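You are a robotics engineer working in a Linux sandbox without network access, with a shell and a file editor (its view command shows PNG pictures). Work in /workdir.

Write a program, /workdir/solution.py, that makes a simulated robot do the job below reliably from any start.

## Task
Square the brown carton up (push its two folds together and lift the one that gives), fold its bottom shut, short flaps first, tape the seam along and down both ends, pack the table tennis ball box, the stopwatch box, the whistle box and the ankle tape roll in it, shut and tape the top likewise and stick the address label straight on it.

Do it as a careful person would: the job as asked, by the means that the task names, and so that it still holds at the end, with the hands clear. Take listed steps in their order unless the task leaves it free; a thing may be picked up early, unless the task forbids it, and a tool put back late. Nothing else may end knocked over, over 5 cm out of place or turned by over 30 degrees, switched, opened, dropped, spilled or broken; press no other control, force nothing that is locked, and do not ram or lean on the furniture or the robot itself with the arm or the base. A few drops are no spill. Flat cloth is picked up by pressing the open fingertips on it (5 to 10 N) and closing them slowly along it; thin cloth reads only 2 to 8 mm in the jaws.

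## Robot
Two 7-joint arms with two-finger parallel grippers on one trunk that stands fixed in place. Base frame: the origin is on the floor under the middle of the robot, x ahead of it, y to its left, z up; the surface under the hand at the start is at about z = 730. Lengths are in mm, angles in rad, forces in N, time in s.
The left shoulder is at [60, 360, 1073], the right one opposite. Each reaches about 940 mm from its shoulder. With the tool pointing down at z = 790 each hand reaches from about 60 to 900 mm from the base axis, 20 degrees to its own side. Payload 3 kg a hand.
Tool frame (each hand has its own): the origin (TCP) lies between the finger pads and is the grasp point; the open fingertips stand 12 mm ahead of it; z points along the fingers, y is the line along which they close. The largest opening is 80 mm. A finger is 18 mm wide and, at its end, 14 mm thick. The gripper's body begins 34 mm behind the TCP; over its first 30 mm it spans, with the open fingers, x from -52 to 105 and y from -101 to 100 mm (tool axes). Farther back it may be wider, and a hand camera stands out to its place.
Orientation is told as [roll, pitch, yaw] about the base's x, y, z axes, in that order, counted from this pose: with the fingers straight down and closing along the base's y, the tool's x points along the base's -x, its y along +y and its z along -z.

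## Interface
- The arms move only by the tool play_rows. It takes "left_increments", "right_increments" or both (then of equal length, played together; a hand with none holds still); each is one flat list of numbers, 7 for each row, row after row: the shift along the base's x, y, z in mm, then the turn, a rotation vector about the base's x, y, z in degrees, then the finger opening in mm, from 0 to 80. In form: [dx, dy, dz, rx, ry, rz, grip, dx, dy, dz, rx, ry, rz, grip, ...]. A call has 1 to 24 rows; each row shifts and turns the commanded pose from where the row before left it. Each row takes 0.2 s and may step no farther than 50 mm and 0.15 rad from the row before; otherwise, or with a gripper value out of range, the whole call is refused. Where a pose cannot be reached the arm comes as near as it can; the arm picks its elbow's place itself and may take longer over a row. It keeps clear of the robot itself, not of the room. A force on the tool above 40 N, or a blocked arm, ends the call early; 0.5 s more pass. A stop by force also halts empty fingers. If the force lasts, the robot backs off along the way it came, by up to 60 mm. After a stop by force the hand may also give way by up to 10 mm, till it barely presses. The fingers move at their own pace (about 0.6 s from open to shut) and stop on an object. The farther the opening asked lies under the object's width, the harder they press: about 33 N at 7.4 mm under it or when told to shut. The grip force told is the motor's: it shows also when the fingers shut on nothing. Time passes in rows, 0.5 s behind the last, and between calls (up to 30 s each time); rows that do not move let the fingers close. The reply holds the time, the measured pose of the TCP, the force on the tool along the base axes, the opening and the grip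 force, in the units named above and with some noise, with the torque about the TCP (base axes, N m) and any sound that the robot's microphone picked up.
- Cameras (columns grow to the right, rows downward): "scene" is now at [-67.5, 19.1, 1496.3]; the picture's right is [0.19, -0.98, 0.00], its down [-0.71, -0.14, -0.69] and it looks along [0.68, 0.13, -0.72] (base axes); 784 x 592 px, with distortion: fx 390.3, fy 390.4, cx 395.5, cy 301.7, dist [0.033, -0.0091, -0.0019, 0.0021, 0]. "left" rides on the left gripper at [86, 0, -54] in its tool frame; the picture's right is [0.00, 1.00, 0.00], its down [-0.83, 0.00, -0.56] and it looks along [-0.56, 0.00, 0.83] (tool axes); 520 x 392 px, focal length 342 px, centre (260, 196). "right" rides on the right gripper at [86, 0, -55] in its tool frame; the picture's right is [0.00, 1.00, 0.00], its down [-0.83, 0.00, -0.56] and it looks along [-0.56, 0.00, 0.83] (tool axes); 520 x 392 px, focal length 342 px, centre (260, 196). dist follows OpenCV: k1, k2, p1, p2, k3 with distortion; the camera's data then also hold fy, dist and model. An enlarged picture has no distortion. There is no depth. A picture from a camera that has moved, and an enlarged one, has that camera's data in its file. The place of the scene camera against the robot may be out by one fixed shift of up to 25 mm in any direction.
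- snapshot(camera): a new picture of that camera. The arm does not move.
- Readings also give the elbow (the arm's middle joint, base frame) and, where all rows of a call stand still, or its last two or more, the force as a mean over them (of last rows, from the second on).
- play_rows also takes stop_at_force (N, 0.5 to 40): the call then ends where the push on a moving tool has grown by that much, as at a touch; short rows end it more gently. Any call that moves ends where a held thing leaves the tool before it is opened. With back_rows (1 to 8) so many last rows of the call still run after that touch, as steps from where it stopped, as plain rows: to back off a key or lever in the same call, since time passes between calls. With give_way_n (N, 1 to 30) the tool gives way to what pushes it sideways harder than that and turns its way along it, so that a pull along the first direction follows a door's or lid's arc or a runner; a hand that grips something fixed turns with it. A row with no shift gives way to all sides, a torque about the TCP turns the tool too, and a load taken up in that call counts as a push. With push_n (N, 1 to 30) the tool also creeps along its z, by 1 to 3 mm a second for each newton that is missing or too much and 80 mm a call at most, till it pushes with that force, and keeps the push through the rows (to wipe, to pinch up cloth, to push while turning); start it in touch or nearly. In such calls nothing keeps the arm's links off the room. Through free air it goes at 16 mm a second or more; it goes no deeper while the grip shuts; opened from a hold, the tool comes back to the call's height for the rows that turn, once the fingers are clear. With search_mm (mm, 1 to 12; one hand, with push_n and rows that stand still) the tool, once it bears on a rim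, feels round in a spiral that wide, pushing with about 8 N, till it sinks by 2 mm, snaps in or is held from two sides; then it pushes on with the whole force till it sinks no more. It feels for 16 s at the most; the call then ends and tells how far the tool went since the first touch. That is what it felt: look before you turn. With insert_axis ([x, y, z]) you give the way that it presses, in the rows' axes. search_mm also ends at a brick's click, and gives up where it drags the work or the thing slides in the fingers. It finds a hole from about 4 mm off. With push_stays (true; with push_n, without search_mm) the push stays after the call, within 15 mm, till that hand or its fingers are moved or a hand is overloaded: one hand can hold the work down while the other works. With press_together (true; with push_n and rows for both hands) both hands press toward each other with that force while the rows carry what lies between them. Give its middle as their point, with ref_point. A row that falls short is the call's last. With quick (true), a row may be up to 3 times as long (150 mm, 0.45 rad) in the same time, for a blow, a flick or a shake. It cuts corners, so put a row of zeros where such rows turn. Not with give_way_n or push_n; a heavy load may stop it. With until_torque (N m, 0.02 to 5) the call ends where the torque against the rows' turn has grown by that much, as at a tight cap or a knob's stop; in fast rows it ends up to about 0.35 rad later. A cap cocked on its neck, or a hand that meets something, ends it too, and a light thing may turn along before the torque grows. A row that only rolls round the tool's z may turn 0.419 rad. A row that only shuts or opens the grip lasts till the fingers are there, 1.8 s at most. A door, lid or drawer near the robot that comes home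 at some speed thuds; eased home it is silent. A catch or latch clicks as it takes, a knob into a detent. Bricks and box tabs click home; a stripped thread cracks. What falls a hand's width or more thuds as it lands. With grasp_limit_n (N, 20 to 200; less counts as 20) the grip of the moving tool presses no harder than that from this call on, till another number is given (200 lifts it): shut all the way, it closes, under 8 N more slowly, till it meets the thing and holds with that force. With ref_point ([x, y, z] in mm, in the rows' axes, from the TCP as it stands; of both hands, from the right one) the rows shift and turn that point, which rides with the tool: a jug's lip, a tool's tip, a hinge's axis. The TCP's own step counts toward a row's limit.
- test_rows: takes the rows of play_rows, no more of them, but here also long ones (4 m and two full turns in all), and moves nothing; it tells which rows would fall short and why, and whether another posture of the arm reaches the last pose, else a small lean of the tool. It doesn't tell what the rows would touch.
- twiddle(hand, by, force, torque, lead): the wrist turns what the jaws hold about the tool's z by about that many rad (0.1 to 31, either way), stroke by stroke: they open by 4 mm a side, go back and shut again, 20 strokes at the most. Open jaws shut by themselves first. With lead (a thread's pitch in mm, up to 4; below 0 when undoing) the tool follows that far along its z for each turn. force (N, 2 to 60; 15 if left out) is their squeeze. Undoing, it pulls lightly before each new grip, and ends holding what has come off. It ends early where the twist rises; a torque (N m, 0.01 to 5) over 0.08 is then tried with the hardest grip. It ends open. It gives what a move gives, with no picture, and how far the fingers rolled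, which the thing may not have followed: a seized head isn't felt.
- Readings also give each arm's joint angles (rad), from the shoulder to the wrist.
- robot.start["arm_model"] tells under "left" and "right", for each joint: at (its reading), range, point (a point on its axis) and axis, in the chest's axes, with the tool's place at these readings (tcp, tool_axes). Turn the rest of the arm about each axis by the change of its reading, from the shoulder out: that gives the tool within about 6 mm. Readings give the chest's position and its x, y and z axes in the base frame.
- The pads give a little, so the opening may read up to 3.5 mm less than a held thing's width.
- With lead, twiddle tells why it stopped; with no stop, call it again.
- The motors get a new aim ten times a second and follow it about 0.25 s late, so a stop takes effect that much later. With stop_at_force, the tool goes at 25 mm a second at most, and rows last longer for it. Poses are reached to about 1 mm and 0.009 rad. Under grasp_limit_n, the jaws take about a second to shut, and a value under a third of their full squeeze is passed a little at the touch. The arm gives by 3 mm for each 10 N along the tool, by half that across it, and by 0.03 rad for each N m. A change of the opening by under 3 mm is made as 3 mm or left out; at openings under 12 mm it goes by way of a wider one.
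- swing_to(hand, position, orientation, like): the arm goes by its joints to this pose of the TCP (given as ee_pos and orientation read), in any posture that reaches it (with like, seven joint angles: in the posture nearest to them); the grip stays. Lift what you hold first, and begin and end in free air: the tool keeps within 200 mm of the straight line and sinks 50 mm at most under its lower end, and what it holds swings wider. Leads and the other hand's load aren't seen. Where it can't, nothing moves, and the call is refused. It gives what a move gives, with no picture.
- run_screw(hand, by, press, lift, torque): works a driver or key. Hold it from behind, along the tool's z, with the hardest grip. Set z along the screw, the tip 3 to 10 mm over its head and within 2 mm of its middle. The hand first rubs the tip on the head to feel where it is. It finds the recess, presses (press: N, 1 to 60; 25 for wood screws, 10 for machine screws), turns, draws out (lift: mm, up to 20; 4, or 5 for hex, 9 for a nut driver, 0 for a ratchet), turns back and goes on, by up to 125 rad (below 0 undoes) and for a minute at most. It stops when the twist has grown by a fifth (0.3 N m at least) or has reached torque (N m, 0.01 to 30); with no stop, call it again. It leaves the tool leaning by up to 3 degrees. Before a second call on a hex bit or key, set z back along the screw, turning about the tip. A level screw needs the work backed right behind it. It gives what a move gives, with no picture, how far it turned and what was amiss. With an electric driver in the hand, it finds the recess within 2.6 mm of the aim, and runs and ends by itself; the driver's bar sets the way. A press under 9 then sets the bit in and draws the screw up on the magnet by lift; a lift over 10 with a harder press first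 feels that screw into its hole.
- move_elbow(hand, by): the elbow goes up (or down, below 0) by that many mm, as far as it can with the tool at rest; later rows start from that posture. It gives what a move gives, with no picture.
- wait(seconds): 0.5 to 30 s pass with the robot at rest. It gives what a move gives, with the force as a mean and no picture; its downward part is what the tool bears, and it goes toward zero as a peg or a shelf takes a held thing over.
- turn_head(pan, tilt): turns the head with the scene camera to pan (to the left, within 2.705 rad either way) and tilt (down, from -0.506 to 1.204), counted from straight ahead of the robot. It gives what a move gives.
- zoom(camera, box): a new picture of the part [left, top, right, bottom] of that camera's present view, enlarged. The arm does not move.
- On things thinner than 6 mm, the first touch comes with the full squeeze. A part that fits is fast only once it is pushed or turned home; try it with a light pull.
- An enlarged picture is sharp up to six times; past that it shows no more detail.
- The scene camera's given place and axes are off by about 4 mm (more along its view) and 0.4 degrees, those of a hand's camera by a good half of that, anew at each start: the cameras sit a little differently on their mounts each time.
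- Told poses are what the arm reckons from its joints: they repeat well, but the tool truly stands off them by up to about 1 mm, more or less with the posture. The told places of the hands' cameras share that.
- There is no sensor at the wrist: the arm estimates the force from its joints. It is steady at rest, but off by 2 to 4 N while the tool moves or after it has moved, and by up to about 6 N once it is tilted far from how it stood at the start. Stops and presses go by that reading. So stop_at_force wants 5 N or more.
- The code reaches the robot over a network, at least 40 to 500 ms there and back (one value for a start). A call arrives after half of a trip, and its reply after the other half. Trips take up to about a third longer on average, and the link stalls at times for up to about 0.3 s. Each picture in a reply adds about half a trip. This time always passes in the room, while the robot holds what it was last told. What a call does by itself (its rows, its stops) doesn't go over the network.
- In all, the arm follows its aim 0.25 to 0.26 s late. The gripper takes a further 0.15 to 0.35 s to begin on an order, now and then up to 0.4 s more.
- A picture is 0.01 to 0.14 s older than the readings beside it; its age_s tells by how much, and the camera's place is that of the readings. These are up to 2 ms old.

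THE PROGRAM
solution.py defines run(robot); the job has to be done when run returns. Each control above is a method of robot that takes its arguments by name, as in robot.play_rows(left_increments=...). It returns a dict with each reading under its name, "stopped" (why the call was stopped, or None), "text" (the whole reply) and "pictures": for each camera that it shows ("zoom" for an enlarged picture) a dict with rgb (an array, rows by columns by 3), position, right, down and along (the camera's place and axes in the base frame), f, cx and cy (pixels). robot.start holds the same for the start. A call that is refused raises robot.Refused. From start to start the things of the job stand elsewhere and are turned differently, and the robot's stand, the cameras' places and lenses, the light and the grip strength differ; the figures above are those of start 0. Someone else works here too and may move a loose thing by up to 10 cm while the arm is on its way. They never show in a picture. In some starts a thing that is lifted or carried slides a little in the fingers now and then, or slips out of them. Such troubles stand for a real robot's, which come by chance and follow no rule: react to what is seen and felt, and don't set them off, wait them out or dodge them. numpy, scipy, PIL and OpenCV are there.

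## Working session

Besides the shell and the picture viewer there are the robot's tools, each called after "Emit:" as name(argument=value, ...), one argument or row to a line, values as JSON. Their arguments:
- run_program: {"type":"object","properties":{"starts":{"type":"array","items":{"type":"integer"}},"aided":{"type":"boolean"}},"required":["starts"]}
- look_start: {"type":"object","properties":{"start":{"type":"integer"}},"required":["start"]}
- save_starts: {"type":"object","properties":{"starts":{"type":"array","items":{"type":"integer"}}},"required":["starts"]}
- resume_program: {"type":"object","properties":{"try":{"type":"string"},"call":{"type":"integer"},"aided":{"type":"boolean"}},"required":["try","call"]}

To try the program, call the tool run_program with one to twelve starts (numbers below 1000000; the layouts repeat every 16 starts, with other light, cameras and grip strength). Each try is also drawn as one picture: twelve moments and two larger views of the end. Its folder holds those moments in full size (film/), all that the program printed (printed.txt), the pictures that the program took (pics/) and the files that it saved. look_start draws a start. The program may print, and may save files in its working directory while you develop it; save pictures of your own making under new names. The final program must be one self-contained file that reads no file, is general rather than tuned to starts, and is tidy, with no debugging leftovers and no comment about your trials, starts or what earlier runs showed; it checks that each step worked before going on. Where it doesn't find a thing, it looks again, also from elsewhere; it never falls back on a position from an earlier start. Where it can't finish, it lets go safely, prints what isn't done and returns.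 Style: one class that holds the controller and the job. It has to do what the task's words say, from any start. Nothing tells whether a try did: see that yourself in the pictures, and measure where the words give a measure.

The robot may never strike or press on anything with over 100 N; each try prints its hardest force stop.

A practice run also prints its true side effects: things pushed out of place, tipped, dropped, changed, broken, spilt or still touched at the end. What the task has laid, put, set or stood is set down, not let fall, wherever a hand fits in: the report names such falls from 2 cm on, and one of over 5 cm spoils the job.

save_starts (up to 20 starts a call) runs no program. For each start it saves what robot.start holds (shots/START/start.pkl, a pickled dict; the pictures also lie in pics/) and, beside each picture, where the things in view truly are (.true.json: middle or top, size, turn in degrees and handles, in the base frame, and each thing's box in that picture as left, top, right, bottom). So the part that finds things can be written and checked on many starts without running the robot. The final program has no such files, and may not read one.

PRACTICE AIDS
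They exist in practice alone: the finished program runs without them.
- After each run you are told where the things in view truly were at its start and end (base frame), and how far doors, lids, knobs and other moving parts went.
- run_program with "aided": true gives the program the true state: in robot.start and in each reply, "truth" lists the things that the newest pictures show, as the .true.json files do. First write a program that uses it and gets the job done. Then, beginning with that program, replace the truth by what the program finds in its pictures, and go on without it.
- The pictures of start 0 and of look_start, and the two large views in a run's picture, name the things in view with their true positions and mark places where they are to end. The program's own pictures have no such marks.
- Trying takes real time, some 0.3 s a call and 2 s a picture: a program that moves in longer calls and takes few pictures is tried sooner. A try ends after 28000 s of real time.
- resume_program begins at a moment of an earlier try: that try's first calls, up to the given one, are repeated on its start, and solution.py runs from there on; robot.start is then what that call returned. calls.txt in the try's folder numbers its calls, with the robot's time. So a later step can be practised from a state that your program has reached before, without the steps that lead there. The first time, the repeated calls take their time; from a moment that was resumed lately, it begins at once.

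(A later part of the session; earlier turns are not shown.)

```bash
cd /workdir && sed -n 420,800p job.py
```

```text
    def tool(self, hand):
        pose = shift(*self.state[hand + "_ee_pos"])
        pose[:3, :3] = Rotation.from_euler("xyz", self.state[hand + "_orientation"]).as_matrix()
        return pose @ DOWN

    def width(self, hand):
        return self.state[hand + "_gripper_width"]

    def move(self, left=None, right=None, speed=40, hold=0, **options):
        """Lead the hands through waypoints, each a pose or (pose, opening), by at most `speed` mm a row.

        Returns whether stop_at_force ended the move; any other stop is trouble.
        """
        paths = {hand: path if isinstance(path, list) else [path]
                 for hand, path in zip(HANDS, (left, right)) if path is not None}
        rows = {hand: [] for hand in paths}
        for waypoints in zip(*paths.values()):
            steps = []
            for hand, waypoint in zip(paths, waypoints):
                pose, self.grip[hand] = waypoint if isinstance(waypoint, tuple) else (waypoint, self.grip[hand])
                spin = Rotation.from_matrix(pose[:3, :3] @ self.aim[hand][:3, :3].T).as_rotvec(degrees=True)
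                steps.append(np.r_[(pose - self.aim[hand])[:3, 3], spin])
                self.aim[hand] = pose
            count = int(max(max(np.linalg.norm(step[:3]) / speed, np.linalg.norm(step[3:]) / 8) for step in steps)) + 1
            for hand, step in zip(paths, steps):
                rows[hand] += [[*step / count, self.grip[hand]]] * count
        for hand in rows:
            rows[hand] += [[0] * 6 + [self.grip[hand]]] * hold
        for first in range(0, max(map(len, rows.values())), 24):
            if self.play({hand: rows[hand][first:first + 24] for hand in rows}, options):
                return True
        return False

    def play(self, rows, options):
        self.state = self.robot.play_rows(
            **{hand + "_increments": np.ravel(rows[hand]).astype(float).tolist() for hand in rows}, **options)
        stop = self.state["stopped"] or ("a pose is out of reach" if "out of reach" in self.state["text"] else None)
        if stop:
            self.aim.update({hand: self.tool(hand) for hand in rows})
            if "as much as was asked" not in self.state["text"]:
                raise Trouble(stop)
        return bool(stop)

    def move_both(self, pairs, **options):
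        return self.move(*map(list, zip(*pairs)), **options)

    def carry(self, stages):
        """Move both hands through stages of (pairs, speed); on trouble, take the carton back the way it came."""
        way = []
        try:
            for pairs, speed in stages:
                done = len(way)
                way += pairs
                self.move_both(pairs, speed=speed)
        except Trouble:
            misses = [sum(apart(pose, self.aim[hand]) for (pose, _), hand in zip(pair, HANDS)) for pair in way[done:]]
            self.move_both(way[max(done + int(np.argmin(misses)) - 1, 0)::-1], speed=15)
            raise

    def set_grip(self, hand, opening, **options):
        self.move(**{hand: (self.aim[hand], opening)}, hold=2, **options)

    def home(self, *hands):
        """Lift the hands straight up and swing them aside, into a posture with the elbows well placed."""
        for hand in hands or HANDS:
            rise = SAFE_HEIGHT - self.aim[hand][2, 3]
            if rise > 5:
                self.move(**{hand: shift(z=rise) @ self.aim[hand]})
        for hand in hands or HANDS:
            pose = shift(450, 330 if hand == "left" else -330, 1080) @ DOWN
            if not np.allclose(pose, self.aim[hand]):
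                self.state = self.robot.swing_to(hand=hand, position=pose[:3, 3].tolist(), orientation=[0, 0, 0],
                                                 like=HOME_JOINTS)
                self.aim[hand] = self.tool(hand) if self.state["stopped"] else pose
                if self.state["stopped"]:
                    raise Trouble(self.state["stopped"])

    def put_back(self, hand):
        """Set what the hand holds down where it was taken from."""
        pose = self.taken_from.pop(hand)
        self.move(**{hand: [shift(z=max(1000 - self.aim[hand][2, 3], 0)) @ self.aim[hand], shift(z=220) @ pose]})
        self.aim[hand] = self.tool(hand)
        self.move(**{hand: shift(z=25) @ pose})
        self.move(**{hand: pose}, speed=5, stop_at_force=9)
        self.set_grip(hand, min(self.width(hand) + 24, 80))
        self.move(**{hand: shift(z=120) @ self.aim[hand]})

    def let_go(self):
        """Free both hands of whatever they touch or hold and take them out of the way."""
        for hand in HANDS:
            if hand in self.taken_from and self.width(hand) > 10:
                self.put_back(hand)
            else:
                self.taken_from.pop(hand, None)
                self.set_grip(hand, max(self.grip[hand], 20))
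            self.home(hand)

    # Looking

    def zoom(self, point, half_width):
        """An enlarged picture from the scene camera of the surroundings of a point."""
        view = make_view(self.scene, self.fix)
        size = np.array(view.rgb.shape[1::-1])
        half = size * min(half_width * view.focal / np.linalg.norm(point - view.origin) / size[0], 0.5)
        middle = np.clip(project(view, np.array(point, float)), half, size - half)
        box = np.r_[middle - half, middle + half].astype(int).tolist()
        return self.robot.zoom(camera="scene", box=box)["pictures"]["zoom"]

    def look(self, point=(560, 40, TABLE), half_width=640):
        return make_view(self.zoom(point, half_width), self.fix)

    def wrist_view(self, hand):
        return make_view(self.robot.snapshot(camera=hand)["pictures"][hand])

    def calibrate(self):
        """Find where the scene camera truly is by showing it the black box on each hand."""
        sights = []
        for x, y, z, tilt, azimuth in ((470, 170, 1000, 45, 90), (min(self.front + 330, 640), 110, 890, 55, 60)):
            self.move_both([[shift(x, side * y, z) @ turn("x", -side * tilt) @ upright(side * azimuth)
                             for side in SIDES]])
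            for hand in HANDS:
                picture = self.zoom(apply(self.tool(hand), BLACK_BOX[0]), 125)
                score, place, pixel = fit_black_box(make_view(picture), self.tool(hand))
                if score > 0.3:
                    sights.append((picture, place, pixel))
        self.home()

        def misses(fix):
            return np.concatenate([project(make_view(picture, fix), place) - pixel for picture, place, pixel in sights])

        if len(sights) < 3:
            raise Trouble("the scene camera does not see the hands")
        fix = least_squares(lambda fix: np.r_[misses(fix) / 1.4, fix[:3] / 12, fix[3:] / 0.3], np.zeros(6)).x
        if np.abs(misses(fix)).max() > 8:
            raise Trouble("the scene camera's pictures do not fit the hands")
        self.fix = fix

    def find(self, name, guess, shape, least, half_width, reach=15, swing=15):
        """Pose of a thing: spotted in a wide picture, measured in a close one."""
        for wide in (640, 820):
            view = self.look(half_width=wide)
            maps = edge_maps(view)
            fit = best_fit(fit_pose(view, maps, shape, pose, reach, swing) for pose in guess(view))
            if fit.score > 0:
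                view = self.look(fit.pose[:3, 3], half_width)
                fit = fit_pose(view, edge_maps(view), shape, fit.pose, 8, min(swing, 4))
            if fit.score > least:
                return fit.pose
        raise Trouble(f"the {name} is not to be seen")

    def find_flat(self):
        return self.find("flat carton", guess_flat, partial(block_lines, flat_blocks()), 0.3, 300, 5, 2)

    def find_gun(self):
        pose = self.find("tape gun", guess_gun, gun_lines, 0.45, 300, 15, 6)
        self.obstacles["gun"] = gun_blocks(pose)
        return pose

    def find_label(self):
        pose = self.find("address label", guess_label, partial(box_lines, LABEL_SIZE), 0.55, 150)
        self.obstacles["feeder"] = [(pose @ shift(12), (140, 76, 1)), (pose @ shift(25, 0, -52), (118, 120, 48))]
        return pose

    def find_good(self, good):
        """Pose of a good on its board, and the shape to look for."""
        height = BOARD + good.size[2] / 2
        if good.colour == "white":
            area = np.arange(self.front - 30, self.front + 480, 2.0), np.arange(-500, 660, 2.0)
            guess, shape, swing = lambda view: guess_roll(view, height, *area), roll_lines, 0
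        else:
            guess, shape, swing = lambda view: guess_box(view, good.colour, height), partial(box_lines, good.size), 15
        pose = self.find(good.name, guess, shape, 0.42, 200, 24, swing)
        self.obstacles[good] = [(pose, good.size)]
        return pose, shape

    def still_there(self, hand, shape, pose):
        """Whether the hand's camera sees a thing at the pose rather than beside it."""
        view = self.wrist_view(hand)
        maps = edge_maps(view)
        here = fit_pose(view, maps, shape, pose, 5, 0).score
        return here > max(0.22, 0.8 * fit_pose(view, maps, shape, pose, 45, 0).score)

    def find_carton(self, folded=(), shear=0):
        """Measure the standing carton, and the angles of the flaps with these numbers, starting from its last pose."""
        lower = 0 if self.carton[2, 3] > CREASE_UPRIGHT + 1 else 90

        def shape(eye):
            return block_lines(carton_blocks(self.flaps, lower), eye, 9)

        for half_width, reach, swing in ((270, 16, 6 + shear / 2), (520, 120, 24)):
            view = self.look(apply(self.carton, (0, 0, -25)), half_width)
            maps = edge_maps(view)
            fit = fit_pose(view, maps, shape, self.carton, reach, swing, shear * (reach < 100))
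            if reach > 100:
                view = self.look(apply(fit.pose, (0, 0, -25)), 270)
                maps = edge_maps(view)
            for index in folded:
                self.flaps[index] = flap_angle(view, maps, fit.pose, self.flaps, lower, index)
            fit = fit_pose(view, maps, shape, fit.pose, 4, 2 + shear / 4, shear)
            if fit.score > 0.3:
                self.carton, self.shear = fit.pose, fit.shear
                return view
        raise Trouble("the carton is not to be seen standing as it should")

    def obstacle_points(self, without=None):
        return np.concatenate([self.clutter] + [block_points(*block) for name, blocks in self.obstacles.items()
                                                if name != without for block in blocks])

    def roomiest(self, places, pairs_at, wish, enough=15):
        """The place, near the wish, at which the hands keep clearest of all that stands about."""
        points = self.obstacle_points()

        def worth(place):
            room = min(hand_clearance(points, *waypoint) for pair in pairs_at(place) for waypoint in pair)
            return min(room, enough) - 0.02 * np.linalg.norm(place[:2, 3] - wish)

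        return max(places, key=worth)

    # Setting the carton up

    def survey(self):
        """Look the table over and choose the site at which the carton is worked on."""
        self.robot.turn_head(pan=0.0, tilt=0.85)
        self.home()
        self.scene = self.robot.snapshot(camera="scene")["pictures"]["scene"]
        self.front = table_front(self.look())
        self.calibrate()
        view = self.look()
        self.front = table_front(view)
        self.clutter = table_clutter(view, self.front)
        self.find_gun()
        self.find_label()
        for good in GOODS:
            self.find_good(good)
        x = np.clip(580, self.front + 142, self.front + 300)
        sites = [placed(x, y, CREASE_UPTURNED, SEAM_YAW) for y in range(-100, 61, 8)]
        self.site = self.roomiest(sites, lambda site: [self.wall_hold(site, part / 6, 0) for part in range(7)], (x, -20))

    def line_up(self):
        """Slide the flat carton to where there is room for a hand at each fold; returns its pose."""
        places = [placed(self.front + x, y, TABLE, -90) for x in range(140, 201, 12) for y in range(-150, 111, 4)]
        places = [place for place in places if block_clearance(self.clutter, place, FLAT_SIZE) > 0] or places
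        goal = self.roomiest(places, lambda flat: [self.fold_hold(flat, 0, 2, -6, 6, 6),
                                                   self.fold_hold(flat, 0, 30, 7, 6, 20)],
                             (560, self.site[1, 3]), 12)
        points = self.obstacle_points()

        def room(flat):
            return min(hand_clearance(points, *waypoint) for waypoint in self.fold_hold(flat, 0, 2, -6, 6, 6))

        for _ in range(6):
            flat = self.find_flat()
            swing = yaw_of(np.linalg.inv(flat) @ goal)
            if apart(flat, goal) < 15 and abs(swing) < 3 and room(flat) > min(room(goal) - 2.5, 3):
                return flat
            self.drag(flat, goal, min(1, 56 / max(abs(swing), 1)))
        raise Trouble("the flat carton does not slide into place")

    def drag(self, flat, goal, part):
        """Press on the flat carton with both hands and slide it this part of the way to the goal, round the clutter."""
        swing = yaw_of(np.linalg.inv(flat) @ goal) * part
        offsets = grid(range(-72, 73, 6), range(-48, 49, 6))
        path = [flat]
        for done in np.linspace(0, part, int(abs(swing) / 7) + 3)[1:]:
            wish = between(flat, goal, done)
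            places = [shift(*offset) @ wish for offset in offsets if wish[0, 3] + offset[0] > self.front + 90]
            path.append(goal if done == 1 else max(places, key=lambda place: (
                min(block_clearance(self.clutter, place, FLAT_SIZE), 8) - 0.03 * apart(place, wish)
                - 0.02 * apart(place, path[-1]))))
        across = turn("z", -yaw_of(flat) - swing / 2)

        def press(place, height):
            return [(place @ across @ shift(0, side * 108, height) @ upright(side * 90), 0) for side in SIDES]

        self.move_both([press(flat, 170), press(flat, 35)])
        self.move_both([press(flat, 15)], speed=8)
        self.move_both([press(place, 15) for place in path[1:]], speed=15)
        self.move_both([press(path[-1], 170)])
        self.home()

    @staticmethod
    def fold_pair(pose, reach, squeeze, left_tilt, right_tilt):
        """The hands with their fingertips in two opposite folds, which lie at +reach and -reach from the pose."""
        reach = np.multiply(reach, 1 - squeeze / np.linalg.norm(reach))
        return [(pose @ shift(*side * reach) @ turn("x", -side * tilt) @ upright(side * 90) @ shift(9, 0, -11), 26)
                for side, tilt in zip(SIDES, (left_tilt, right_tilt))]

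    def fold_hold(self, flat, long_angle, short_angle, squeeze, left_tilt, right_tilt, rise=0):
        """The hands on the folds of the lying carton, its two lower walls raised by these angles."""
        left = 220 * np.array([0, cos(long_angle), sin(long_angle)])
        right = 160 * np.array([0, -cos(short_angle), sin(short_angle)])
        middle = flat @ turn("z", 90) @ shift(-20, 0, 3.7 + rise + (left + right)[2] / 2)
        return self.fold_pair(middle, (left - right) / 2, squeeze, left_tilt, right_tilt)

    def diamond_hold(self, flat, stand, roll, corner=135, squeeze=4, lift=12):
        """The hands on the folds of the opened carton, rolled by this angle on its way to the stand."""
        height = lift + 163.5 * cos(roll) + 151 * sin(roll)
        middle = between(flat @ turn("z", 90) @ shift(-20), stand, roll / 90) @ shift(z=height) @ turn("y", roll)
        reach = (0, 110 * sin(corner), -80 - 110 * cos(corner))
        return self.fold_pair(middle, reach, squeeze, 64 + roll / 6, 64 + roll / 6)

    def square_up(self):
        """Push the folds together, lift the one that gives, bend the corners past square and stand the tube up."""
        flat = self.line_up()
        lying = partial(self.fold_hold, flat)
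        stands = [shift(self.site[0, 3] + x, y, TABLE) for x in (-15, 0, 15, 30) for y in range(-100, 81, 10)]
        stand = self.roomiest(stands, lambda place: [self.diamond_hold(flat, place, *hold) for hold in (
            (60,), (90, 135, 0, 0), (90, 110, 0, 0), (90, 85, -8, 0))], self.site[:2, 3] + (15, 0))
        rolled = partial(self.diamond_hold, flat, stand)
        self.carry([
            ([lying(0, 2, -6, 6, 6, 150), lying(0, 2, -6, 6, 6, 15)], 40),
            ([lying(0, angle, squeeze, 6, 6) for angle, squeeze in ((2, -6), (2, 8), (5, 10), (10, 11))], 5),
            ([lying(*hold) for hold in ((0, 20, 9, 6, 12), (0, 30, 7, 6, 20), (0, 40, 6, 6, 25), (3, 48, 5, 10, 30),
                                        (8, 56, 4, 20, 35), (14, 64, 4, 32, 42))], 10),
            ([lying(long, short, 3, tilt, tilt) for long, short, tilt in (
                (19, 71, 42), (24, 76, 50), (30, 81, 56), (38, 85, 60), (46.6, 88.4, 64))], 12),
            ([rolled(roll) for roll in range(0, 91, 9)] + [rolled(90, lift=0)], 17)])
        self.move_both([rolled(90, corner, 0, 0) for corner in range(125, 84, -10)] + [rolled(90, 85, -8, 0)], speed=10)
        self.move(shift(0, 15, 170) @ self.aim["left"], shift(-10, -15, 170) @ self.aim["right"])
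        self.home()
        self.carton = placed(*stand[:2, 3], CREASE_UPTURNED, 90)
        self.find_carton(shear=16)

    def bring_to_site(self):
        """Carry the open carton by its two long flaps to the site, with the seam pointing away from the robot."""
        upturned = self.carton[2, 3] > CREASE_UPRIGHT + 1
        for _ in range(3):
            self.find_carton(shear=16 * upturned)
            start, skew = self.carton, self.shear
            goal = placed(*self.site[:2, 3], start[2, 3], SEAM_YAW)
            if apart(start, goal) < 12 and abs(yaw_of(start) - SEAM_YAW) < 3 + abs(skew) / 2:
                return

            def pinch(part, rise, opening):
                lean = skew * (1 - part / 2)
                return [(between(start, goal, part) @ shift(side * (70 + 81.8 * sin(lean)), side * 81.8 * cos(lean), 72 + rise)
                         @ upright(90 - 90 * side), opening) for side in SIDES]

            self.move_both([pinch(0, 80, 36), pinch(0, 30, 36)])
            self.move_both([pinch(0, 0, 36)], speed=15)
            self.move_both([pinch(0, 0, 0)], hold=3, grasp_limit_n=20)
            if min(map(self.width, HANDS)) < 1:
                raise Trouble("the fingers missed a long flap")
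            self.move_both([pinch(part, 5, 0) for part in np.linspace(0, 1, 12)] + [pinch(1, 0, 0)], speed=21)
            self.move_both([pinch(1, 0, 24)], hold=2)
            self.move_both([pinch(1, 70, 24)])
            self.home()
        raise Trouble("the carton does not stay where it is put")

    # Folding

    def fold_short_flaps(self):
        """Stroke each short flap in by its edge, well past level, since it springs back by half."""
        def edge(end, angle, radius=80, press=0.0, beyond=0):
            spot = shift(end * (110 - radius * sin(angle) - beyond), -12, radius * cos(angle) - press)
            return self.carton @ spot @ turn("x", 15) @ upright(90) @ shift(9, 0, -12), 0

        self.find_carton((0, 1), 12 * (self.flaps[0] == 0))
        for index, end in enumerate((-1, 1)):
            if self.flaps[index] > 52:
                continue
            first = max(int(self.flaps[index]), 0)
            self.move(right=[edge(end, 0, 150), edge(end, first, 90)])
            self.move(right=[edge(end, angle, 80, 3 - angle / 20) for angle in range(first, 91, 5)]
                      + [edge(end, angle, 67, -1.5, 13) for angle in range(95, 126, 5)], speed=10)
            self.flaps[index] = 62
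            self.move(right=[edge(end, angle, 67, -1.5, 13) for angle in (120, 110, 100)]
                      + [edge(end, 90, 85, -20), edge(end, 90, 100, -130)], speed=20)
            self.move(right=shift(0, -90, 20) @ self.aim["right"])
            self.find_carton([index], 6)
            if self.flaps[index] < 50:
                raise Trouble("a short flap did not stay folded")

    def fold_long_flaps(self):
        """Fold the left long flap in while the right hand holds the short ones down, then the right long flap."""
        def holder(x, y, z):
            return self.carton @ shift(x, y, z) @ turn("x", 20) @ upright(90) @ shift(9, 0, -12)

        def left_edge(angle, press):
            spot = shift(-92, 81.5 - 80 * sin(angle), 4 + 80 * cos(angle) - press)
```

```bash
cd /workdir && sed -n 800,1200p job.py
```

```text
            spot = shift(-92, 81.5 - 80 * sin(angle), 4 + 80 * cos(angle) - press)
            return self.carton @ spot @ turn("x", -22) @ turn("y", -22) @ upright(90) @ shift(0, -40, -12), 80

        def right_edge(angle, press):
            return self.carton @ shift(0, 80 * sin(angle) - 81.5, 16 + 80 * cos(angle) - press) @ upright(-90), 0

        def stroke(edge, first, last):
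            return [edge(angle, 3 - angle / 20) for angle in range(first, last + 1, 5)]

        def release(edge):
            return [edge(angle, -3) for angle in range(80, 30, -10)] + [edge(30, -70)]

        self.find_carton((2, 3))
        if self.flaps[2] < 32:
            first = max(self.flaps[2], 0)
            self.move(right=[(holder(0, -15, 140), 80), holder(0, -15, 70)], hold=1)
            self.move(right=holder(0, -15, 0), speed=10)
            self.move(left=[left_edge(first, -60), left_edge(first, -6)])
            self.move(left=stroke(left_edge, first, 50), speed=10)
            self.move(right=[holder(10, -25, 130), (holder(40, -130, 160), 0)], speed=20)
            self.move(left=stroke(left_edge, 55, 90), speed=10)
            self.flaps[2] = 44
            self.move(left=release(left_edge), speed=20)
            self.home()
            self.find_carton([2])
        if self.flaps[3] < 32:
            first = max(self.flaps[3], 0)
            self.move(right=[right_edge(first, -50), right_edge(first, -6)])
            self.move(right=stroke(right_edge, first, 90), speed=10)
            self.flaps[3] = 44
            self.move(right=release(right_edge), speed=20)
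            self.home()
            self.find_carton([3])
        if min(self.flaps[2:]) < 32:
            raise Trouble("a long flap did not stay folded")

    # Taping

    def take_gun(self):
        for _ in range(3):
            gun = self.find_gun()
            grasp = gun @ shift(50) @ DOWN
            self.move(right=[(shift(z=150) @ grasp, 56), shift(z=45) @ grasp])
            view = self.wrist_view("right")
            handle = top_view(view, colour_mask(view, "red"), gun @ shift(z=14), range(-10, 56, 4), (-2, 0, 2))
            if handle.mean() > 0.5 and not self.move(right=grasp, speed=5, stop_at_force=12):
                self.set_grip("right", 0, grasp_limit_n=200)
                if 18 < self.width("right") < 26:
                    self.taken_from["right"] = grasp
                    self.move(right=shift(z=200) @ grasp)
                    return
                self.set_grip("right", 56)
            self.home("right")
        raise Trouble("the tape gun could not be taken")

    def hold_long_flaps(self):
        """Press both long flaps down at the near end, one finger on each, following their arcs."""
        def fingers(angle, press):
            spot = shift(-82, 0, 4 + 66 * cos(angle) + 3.5 * sin(angle) - press)
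            opening = 2 * (80 - 66 * sin(angle) + 3.5 * cos(angle)) / cos(20)
            return self.carton @ spot @ turn("z", -20) @ turn("y", -25) @ DOWN @ shift(-9, 0, -12), min(opening, 80)

        self.move(left=[fingers(40, -60), fingers(40, -14)], hold=1)
        self.move(left=[fingers(angle, (angle - 40) / 10) for angle in np.linspace(40, 90, 17)] + [fingers(90, 10)],
                  speed=10)

    def roller_at(self, x, z, slope):
        """The pose of the right hand with the gun's roller here and its handle rising by the slope."""
        return self.carton @ shift(x, 0, z) @ turn("y", slope) @ turn("x", 90) @ DOWN @ shift(184, 34)

    def roll(self, path, speed=8):
        self.move(right=[self.roller_at(*spot) for spot in path], speed=speed)

    def tape_seam(self):
        """Roll one strip up the far wall, along the seam and down the near wall, and cut it on the gun's blade."""
        self.take_gun()
        self.find_carton()
        self.hold_long_flaps()
        waiting = self.roller_at(160, 40, 80)
        self.move(right=[shift(-50, -235, 0) @ waiting, waiting])
        self.roll([(140, -42, 85)], 15)
        self.roll([(121, -42, 85), (121, 0, 85), (118, 9, 83), (108, 15, 80), (40, 15, 80)])
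        holding = self.aim["left"]
        self.move(left=[holding @ shift(z=-40), shift(*holding[:3, 3] + (-30, 200, 100)) @ DOWN])
        self.roll([(-95, 15, 80), (-100, 17.5, 35)])
        self.flaps = [90, 90, 90, 90]
        steady = self.carton @ shift(60, 45, -3) @ turn("x", -25) @ upright(90) @ shift(-9, 0, -12)
        self.move(left=(shift(z=43) @ steady, 40))
        self.move(left=steady, speed=8)
        self.roll([(-114, 17.5, 35), (-124, 11.5, 35), (-128, 0, 35), (-120.5, -6, 35), (-120.5, -42, 35)])
        self.roll([(-120.5, -42, slope) for slope in (39, 43, 47, 51)])
        self.roll([(-150, -42, 51), (-180, 50, 80)], 20)
        self.move(left=shift(0, 100, 120) @ steady)
        self.home("left")
        self.move(right=shift(560, -250, self.aim["right"][2, 3]) @ shift(*-self.aim["right"][:3, 3]) @ self.aim["right"])
        self.put_back("right")
        self.home()
        view = self.find_carton()
        seam = taped_part(view, self.carton @ shift(z=6), np.arange(-104, 105, 4.0))
        tail = taped_part(view, self.carton @ shift(-113.5) @ turn("y", 90), np.arange(4, 29, 2.0))
        if min(seam, tail) < 0.9:
            raise Trouble("the tape does not cover the seam and the end")

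    # Turning over

    @staticmethod
    def wall_hold(carton, part, squeeze, rise=None):
        """The hands pressing on the long walls of the upturned carton, this part of the way through a half turn."""
        angle = 180 * part
        height = CREASE_UPTURNED - 47 + (CREASE_UPRIGHT + 2 - CREASE_UPTURNED) * part
        if rise is None:
            clear = TABLE + 12 + 160 * sin(angle) + max(131 * cos(angle), -54.5 * cos(angle))
            rise = max(clear - height, 10)
        middle = placed(*carton[:2, 3], height + rise, yaw_of(carton)) @ turn("y", angle)
        pitch = 24 * part - 12
        edge = 8 * np.clip(pitch / 3, -1, 1)
        return [(middle @ shift(0, side * (83.5 - squeeze), -30 - edge) @ turn("x", -side * (90 + pitch))
                 @ upright(side * 90) @ shift(-edge, 0, -11.5), 70) for side in SIDES]

    def turn_over(self):
        """Stand the carton on its taped bottom."""
        self.find_carton()
        hold = partial(self.wall_hold, self.carton)
        self.move_both([[self.carton @ shift(0, side * 230, 120) @ upright(side * 90) for side in SIDES]])
        self.carry([([hold(0, -30, 120), hold(0, -12, 70), hold(0, -12, 0)], 30),
                    ([hold(0, 5.5, 0), hold(0, 5.5, 12)], 6),
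                    ([hold(part, 5.5) for part in np.linspace(0, 1, 24)], 25),
                    ([hold(1, 5.5, 0)], 6)])
        self.carton = shift(z=CREASE_UPRIGHT - CREASE_UPTURNED) @ self.carton
        self.flaps = [0, 0, 0, 0]
        self.move_both([hold(1, -12, 0)], speed=8)
        self.move_both([hold(1, -20, 40), hold(1, -60, 230)])
        self.home()

    # Packing

    def plan_grasp(self, good, pose):
        """The grasp from above, as (pose, opening), that keeps the hand clearest of the good's neighbours."""
        if good.colour == "white":
            azimuths, offset = range(70, 191, 15), 0
        else:
            azimuths, offset = [(yaw_of(pose) - 40) % 180 + 40], -8
        points = self.obstacle_points(without=good)
        points = points[points[:, 2] > BOARD]
        choices = []
        for azimuth, lean, play in itertools.product(azimuths, (0, -5, 5, -10, 10), (26, 20, 14)):
            top = placed(*pose[:3, 3], azimuth - 90) @ shift(0, offset, good.size[2] / 2 - 3)
            grasp = top @ turn("y", lean) @ turn("x", 15) @ upright(90), good.size[1] + play
            choices.append((min(hand_clearance(points, *grasp), 8, play / 2) + 0.1 * (play - abs(lean)), grasp))
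        return max(choices, key=lambda choice: choice[0])[1]

    def take(self, good):
        for attempt in range(5):
            pose, shape = self.find_good(good)
            grasp, opening = self.plan_grasp(good, pose)
            self.move(left=[(shift(z=170) @ grasp, 80), shift(z=32) @ grasp])
            if self.still_there("left", shape, pose) or attempt > 2:
                self.set_grip("left", opening)
                if not self.move(left=grasp, speed=4, stop_at_force=7):
                    self.set_grip("left", 0, grasp_limit_n=20)
                    if abs(self.width("left") - good.size[1] + 1) < 4.5:
                        self.taken_from["left"] = grasp
                        self.move(left=shift(z=990 - grasp[2, 3]) @ grasp)
                        return
                    self.set_grip("left", opening)
            self.home("left")
        raise Trouble(f"the {good.name} could not be taken")

    def inside(self, z, lean=0, x=0, y=-8, tilt=15):
        """A pose of the left hand in the carton's opening, with its body along the seam."""
        spot = shift(x - 69 * sin(lean), y, z - CREASE_UPRIGHT)
        return self.carton @ spot @ turn("y", lean) @ turn("x", tilt) @ upright(90)

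    def way_in(self):
        """The way that takes black box, camera and wrist past the edges of the long flaps, one after the other."""
        return [self.inside(z, y=y, tilt=tilt) for z, y, tilt in (
            (975, -6, 10), (880, -6, 10), (846, -12, 10), (838, -19, 10), (828, -19, 10), (820, -11, 10))]

    def pack(self, good):
        self.take(good)
        self.find_carton()
        way = self.way_in()
        side = -np.sign(good.lean) if good.shove else 0
        self.move(left=way[0])
        self.move(left=way[1:], speed=15)
        lowering = [self.inside(808, y=-11, tilt=12), self.inside(good.height + 10, good.lean, 3 * side),
                    self.inside(good.height, good.lean, 3 * side)]
        self.move(left=lowering, speed=5, stop_at_force=14)
        height = self.aim["left"][2, 3]
        if height > good.height + 25 or self.width("left") < good.size[1] - 6:
            raise Trouble(f"the {good.name} did not get down into the carton")
        self.set_grip("left", good.size[1] + 8)
        del self.taken_from["left"], self.obstacles[good]
        self.move(left=[self.inside(height + 12, good.lean, -side), self.inside(height + 25, good.lean / 2)], speed=10)
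        if good.shove:
            first, last, low = good.shove
            self.move(left=(self.inside(good.height + 25, first), 0), speed=15, hold=3)
            if not self.move(left=self.inside(low, first), speed=5, stop_at_force=12):
                self.move(left=[(self.inside(low, last, 3 * side), opening) for opening in (0, *range(20, 81, 10))],
                          speed=7, hold=1)
        self.move(left=way[::-1], speed=20)
        self.check_packed(good)
        self.home()

    def check_packed(self, good):
        """Look down into the carton for the good."""
        view = self.wrist_view("left")

    # Labelling

    def take_label(self):
        """Pinch the label's free end, which stands out from the feeder, and peel it off."""
        end = self.find_label() @ shift(-57)

        def tip(x, z, opening, yaw=0):
            return end @ shift(x, 0, z) @ turn("z", yaw) @ turn("y", -50) @ upright(90) @ shift(0, -opening / 2, -12), opening

        self.move(left=[tip(-15, 130, 24, 70 - yaw_of(end)), tip(-15, 100, 24, 35 - yaw_of(end) / 2), tip(-15, 40, 24),
                        tip(-5, 6, 24)])
        self.move(left=[tip(14, 6, 24), tip(14, 1, 24)], speed=5)
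        self.move(left=[tip(*spot) for spot in ((14, 1, 20), (14, 1, 16), (14, 2, 12), (15, 5, 8), (16, 9, 4), (17, 12, 0))],
                  hold=2, grasp_limit_n=20)
        self.move(left=[tip(x, z, 0) for x, z in ((18, 18), (21, 35), (28, 55), (40, 80), (45, 120))], speed=6)
        self.move(left=tip(20, 170, 0))

    def stick_label(self):
        """Lay the label along the left long flap, far end first, and press it on."""
        self.find_carton()
        self.take_label()
        spot = self.carton @ shift(0, 38, 6)

        def tip(x, z, opening=0, yaw=0):
            return (spot @ shift(x - 61, 0, z) @ turn("z", yaw) @ turn("y", -41) @ upright(90)
                    @ shift(0, opening / 2, -12), opening)

        self.move(left=[tip(55, 130), tip(55, 90)], speed=25)
        self.move(left=[tip(42, 70), tip(30, 50), tip(22, 30), tip(19, 18)], speed=6)
        self.move(left=[tip(19, 18, opening) for opening in (4, 8, 12, 16)], hold=2)
        self.move(left=[tip(5, 16, 16), tip(-15, 16, 16), tip(-40, 30, 16)], speed=5)
        self.move(left=[tip(0, 100, 16, 50), (spot @ shift(z=70) @ upright(90), 0)])
        self.move(left=[spot @ shift(x, 0, z) @ upright(90) for x in (38, 0, -38) for z in (26, 7, 7, 26)], speed=10)
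        self.home()
        self.find_carton()
        spot = self.carton @ shift(0, 38, 6)
        view = self.look(spot[:3, 3], 150)
        fit = fit_pose(view, edge_maps(view), partial(box_lines, LABEL_SIZE), spot, 25, 15)
        if fit.score < 0.5 or abs(yaw_of(fit.pose) - yaw_of(spot)) > 5:
            raise Trouble("the label is not to be seen straight on the carton")

    # The job

    def work(self):
        steps = [("look the table over", self.survey), ("square the carton up", self.square_up)]
        for end in ("bottom", "top"):
            steps += [(f"set the carton straight for its {end}", self.bring_to_site),
                      (f"fold the short {end} flaps", self.fold_short_flaps),
                      (f"fold the long {end} flaps", self.fold_long_flaps), (f"tape the {end}", self.tape_seam)]
            if end == "bottom":
                steps += [("turn the carton over", self.turn_over)]
                steps += [(f"pack the {good.name}", partial(self.pack, good)) for good in GOODS]
        steps += [("stick the label on", self.stick_label)]
        for number, (name, step) in enumerate(steps):
            if not any(self.attempt(name, step) for _ in range(3)):
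                print("Not done:", ", ".join(name for name, _ in steps[number:]))
                return
        print("The carton is packed, taped and labelled.")

    def attempt(self, name, step):
        try:
            step()
            return True
        except (Trouble, self.robot.Refused) as trouble:
            print(f"Could not {name}: {trouble}")
        for _ in range(2):
            try:
                self.let_go()
                break
            except (Trouble, self.robot.Refused) as trouble:
                print(f"Could not take the hands away: {trouble}")
        return False


def run(robot):
    Packer(robot).work()
```

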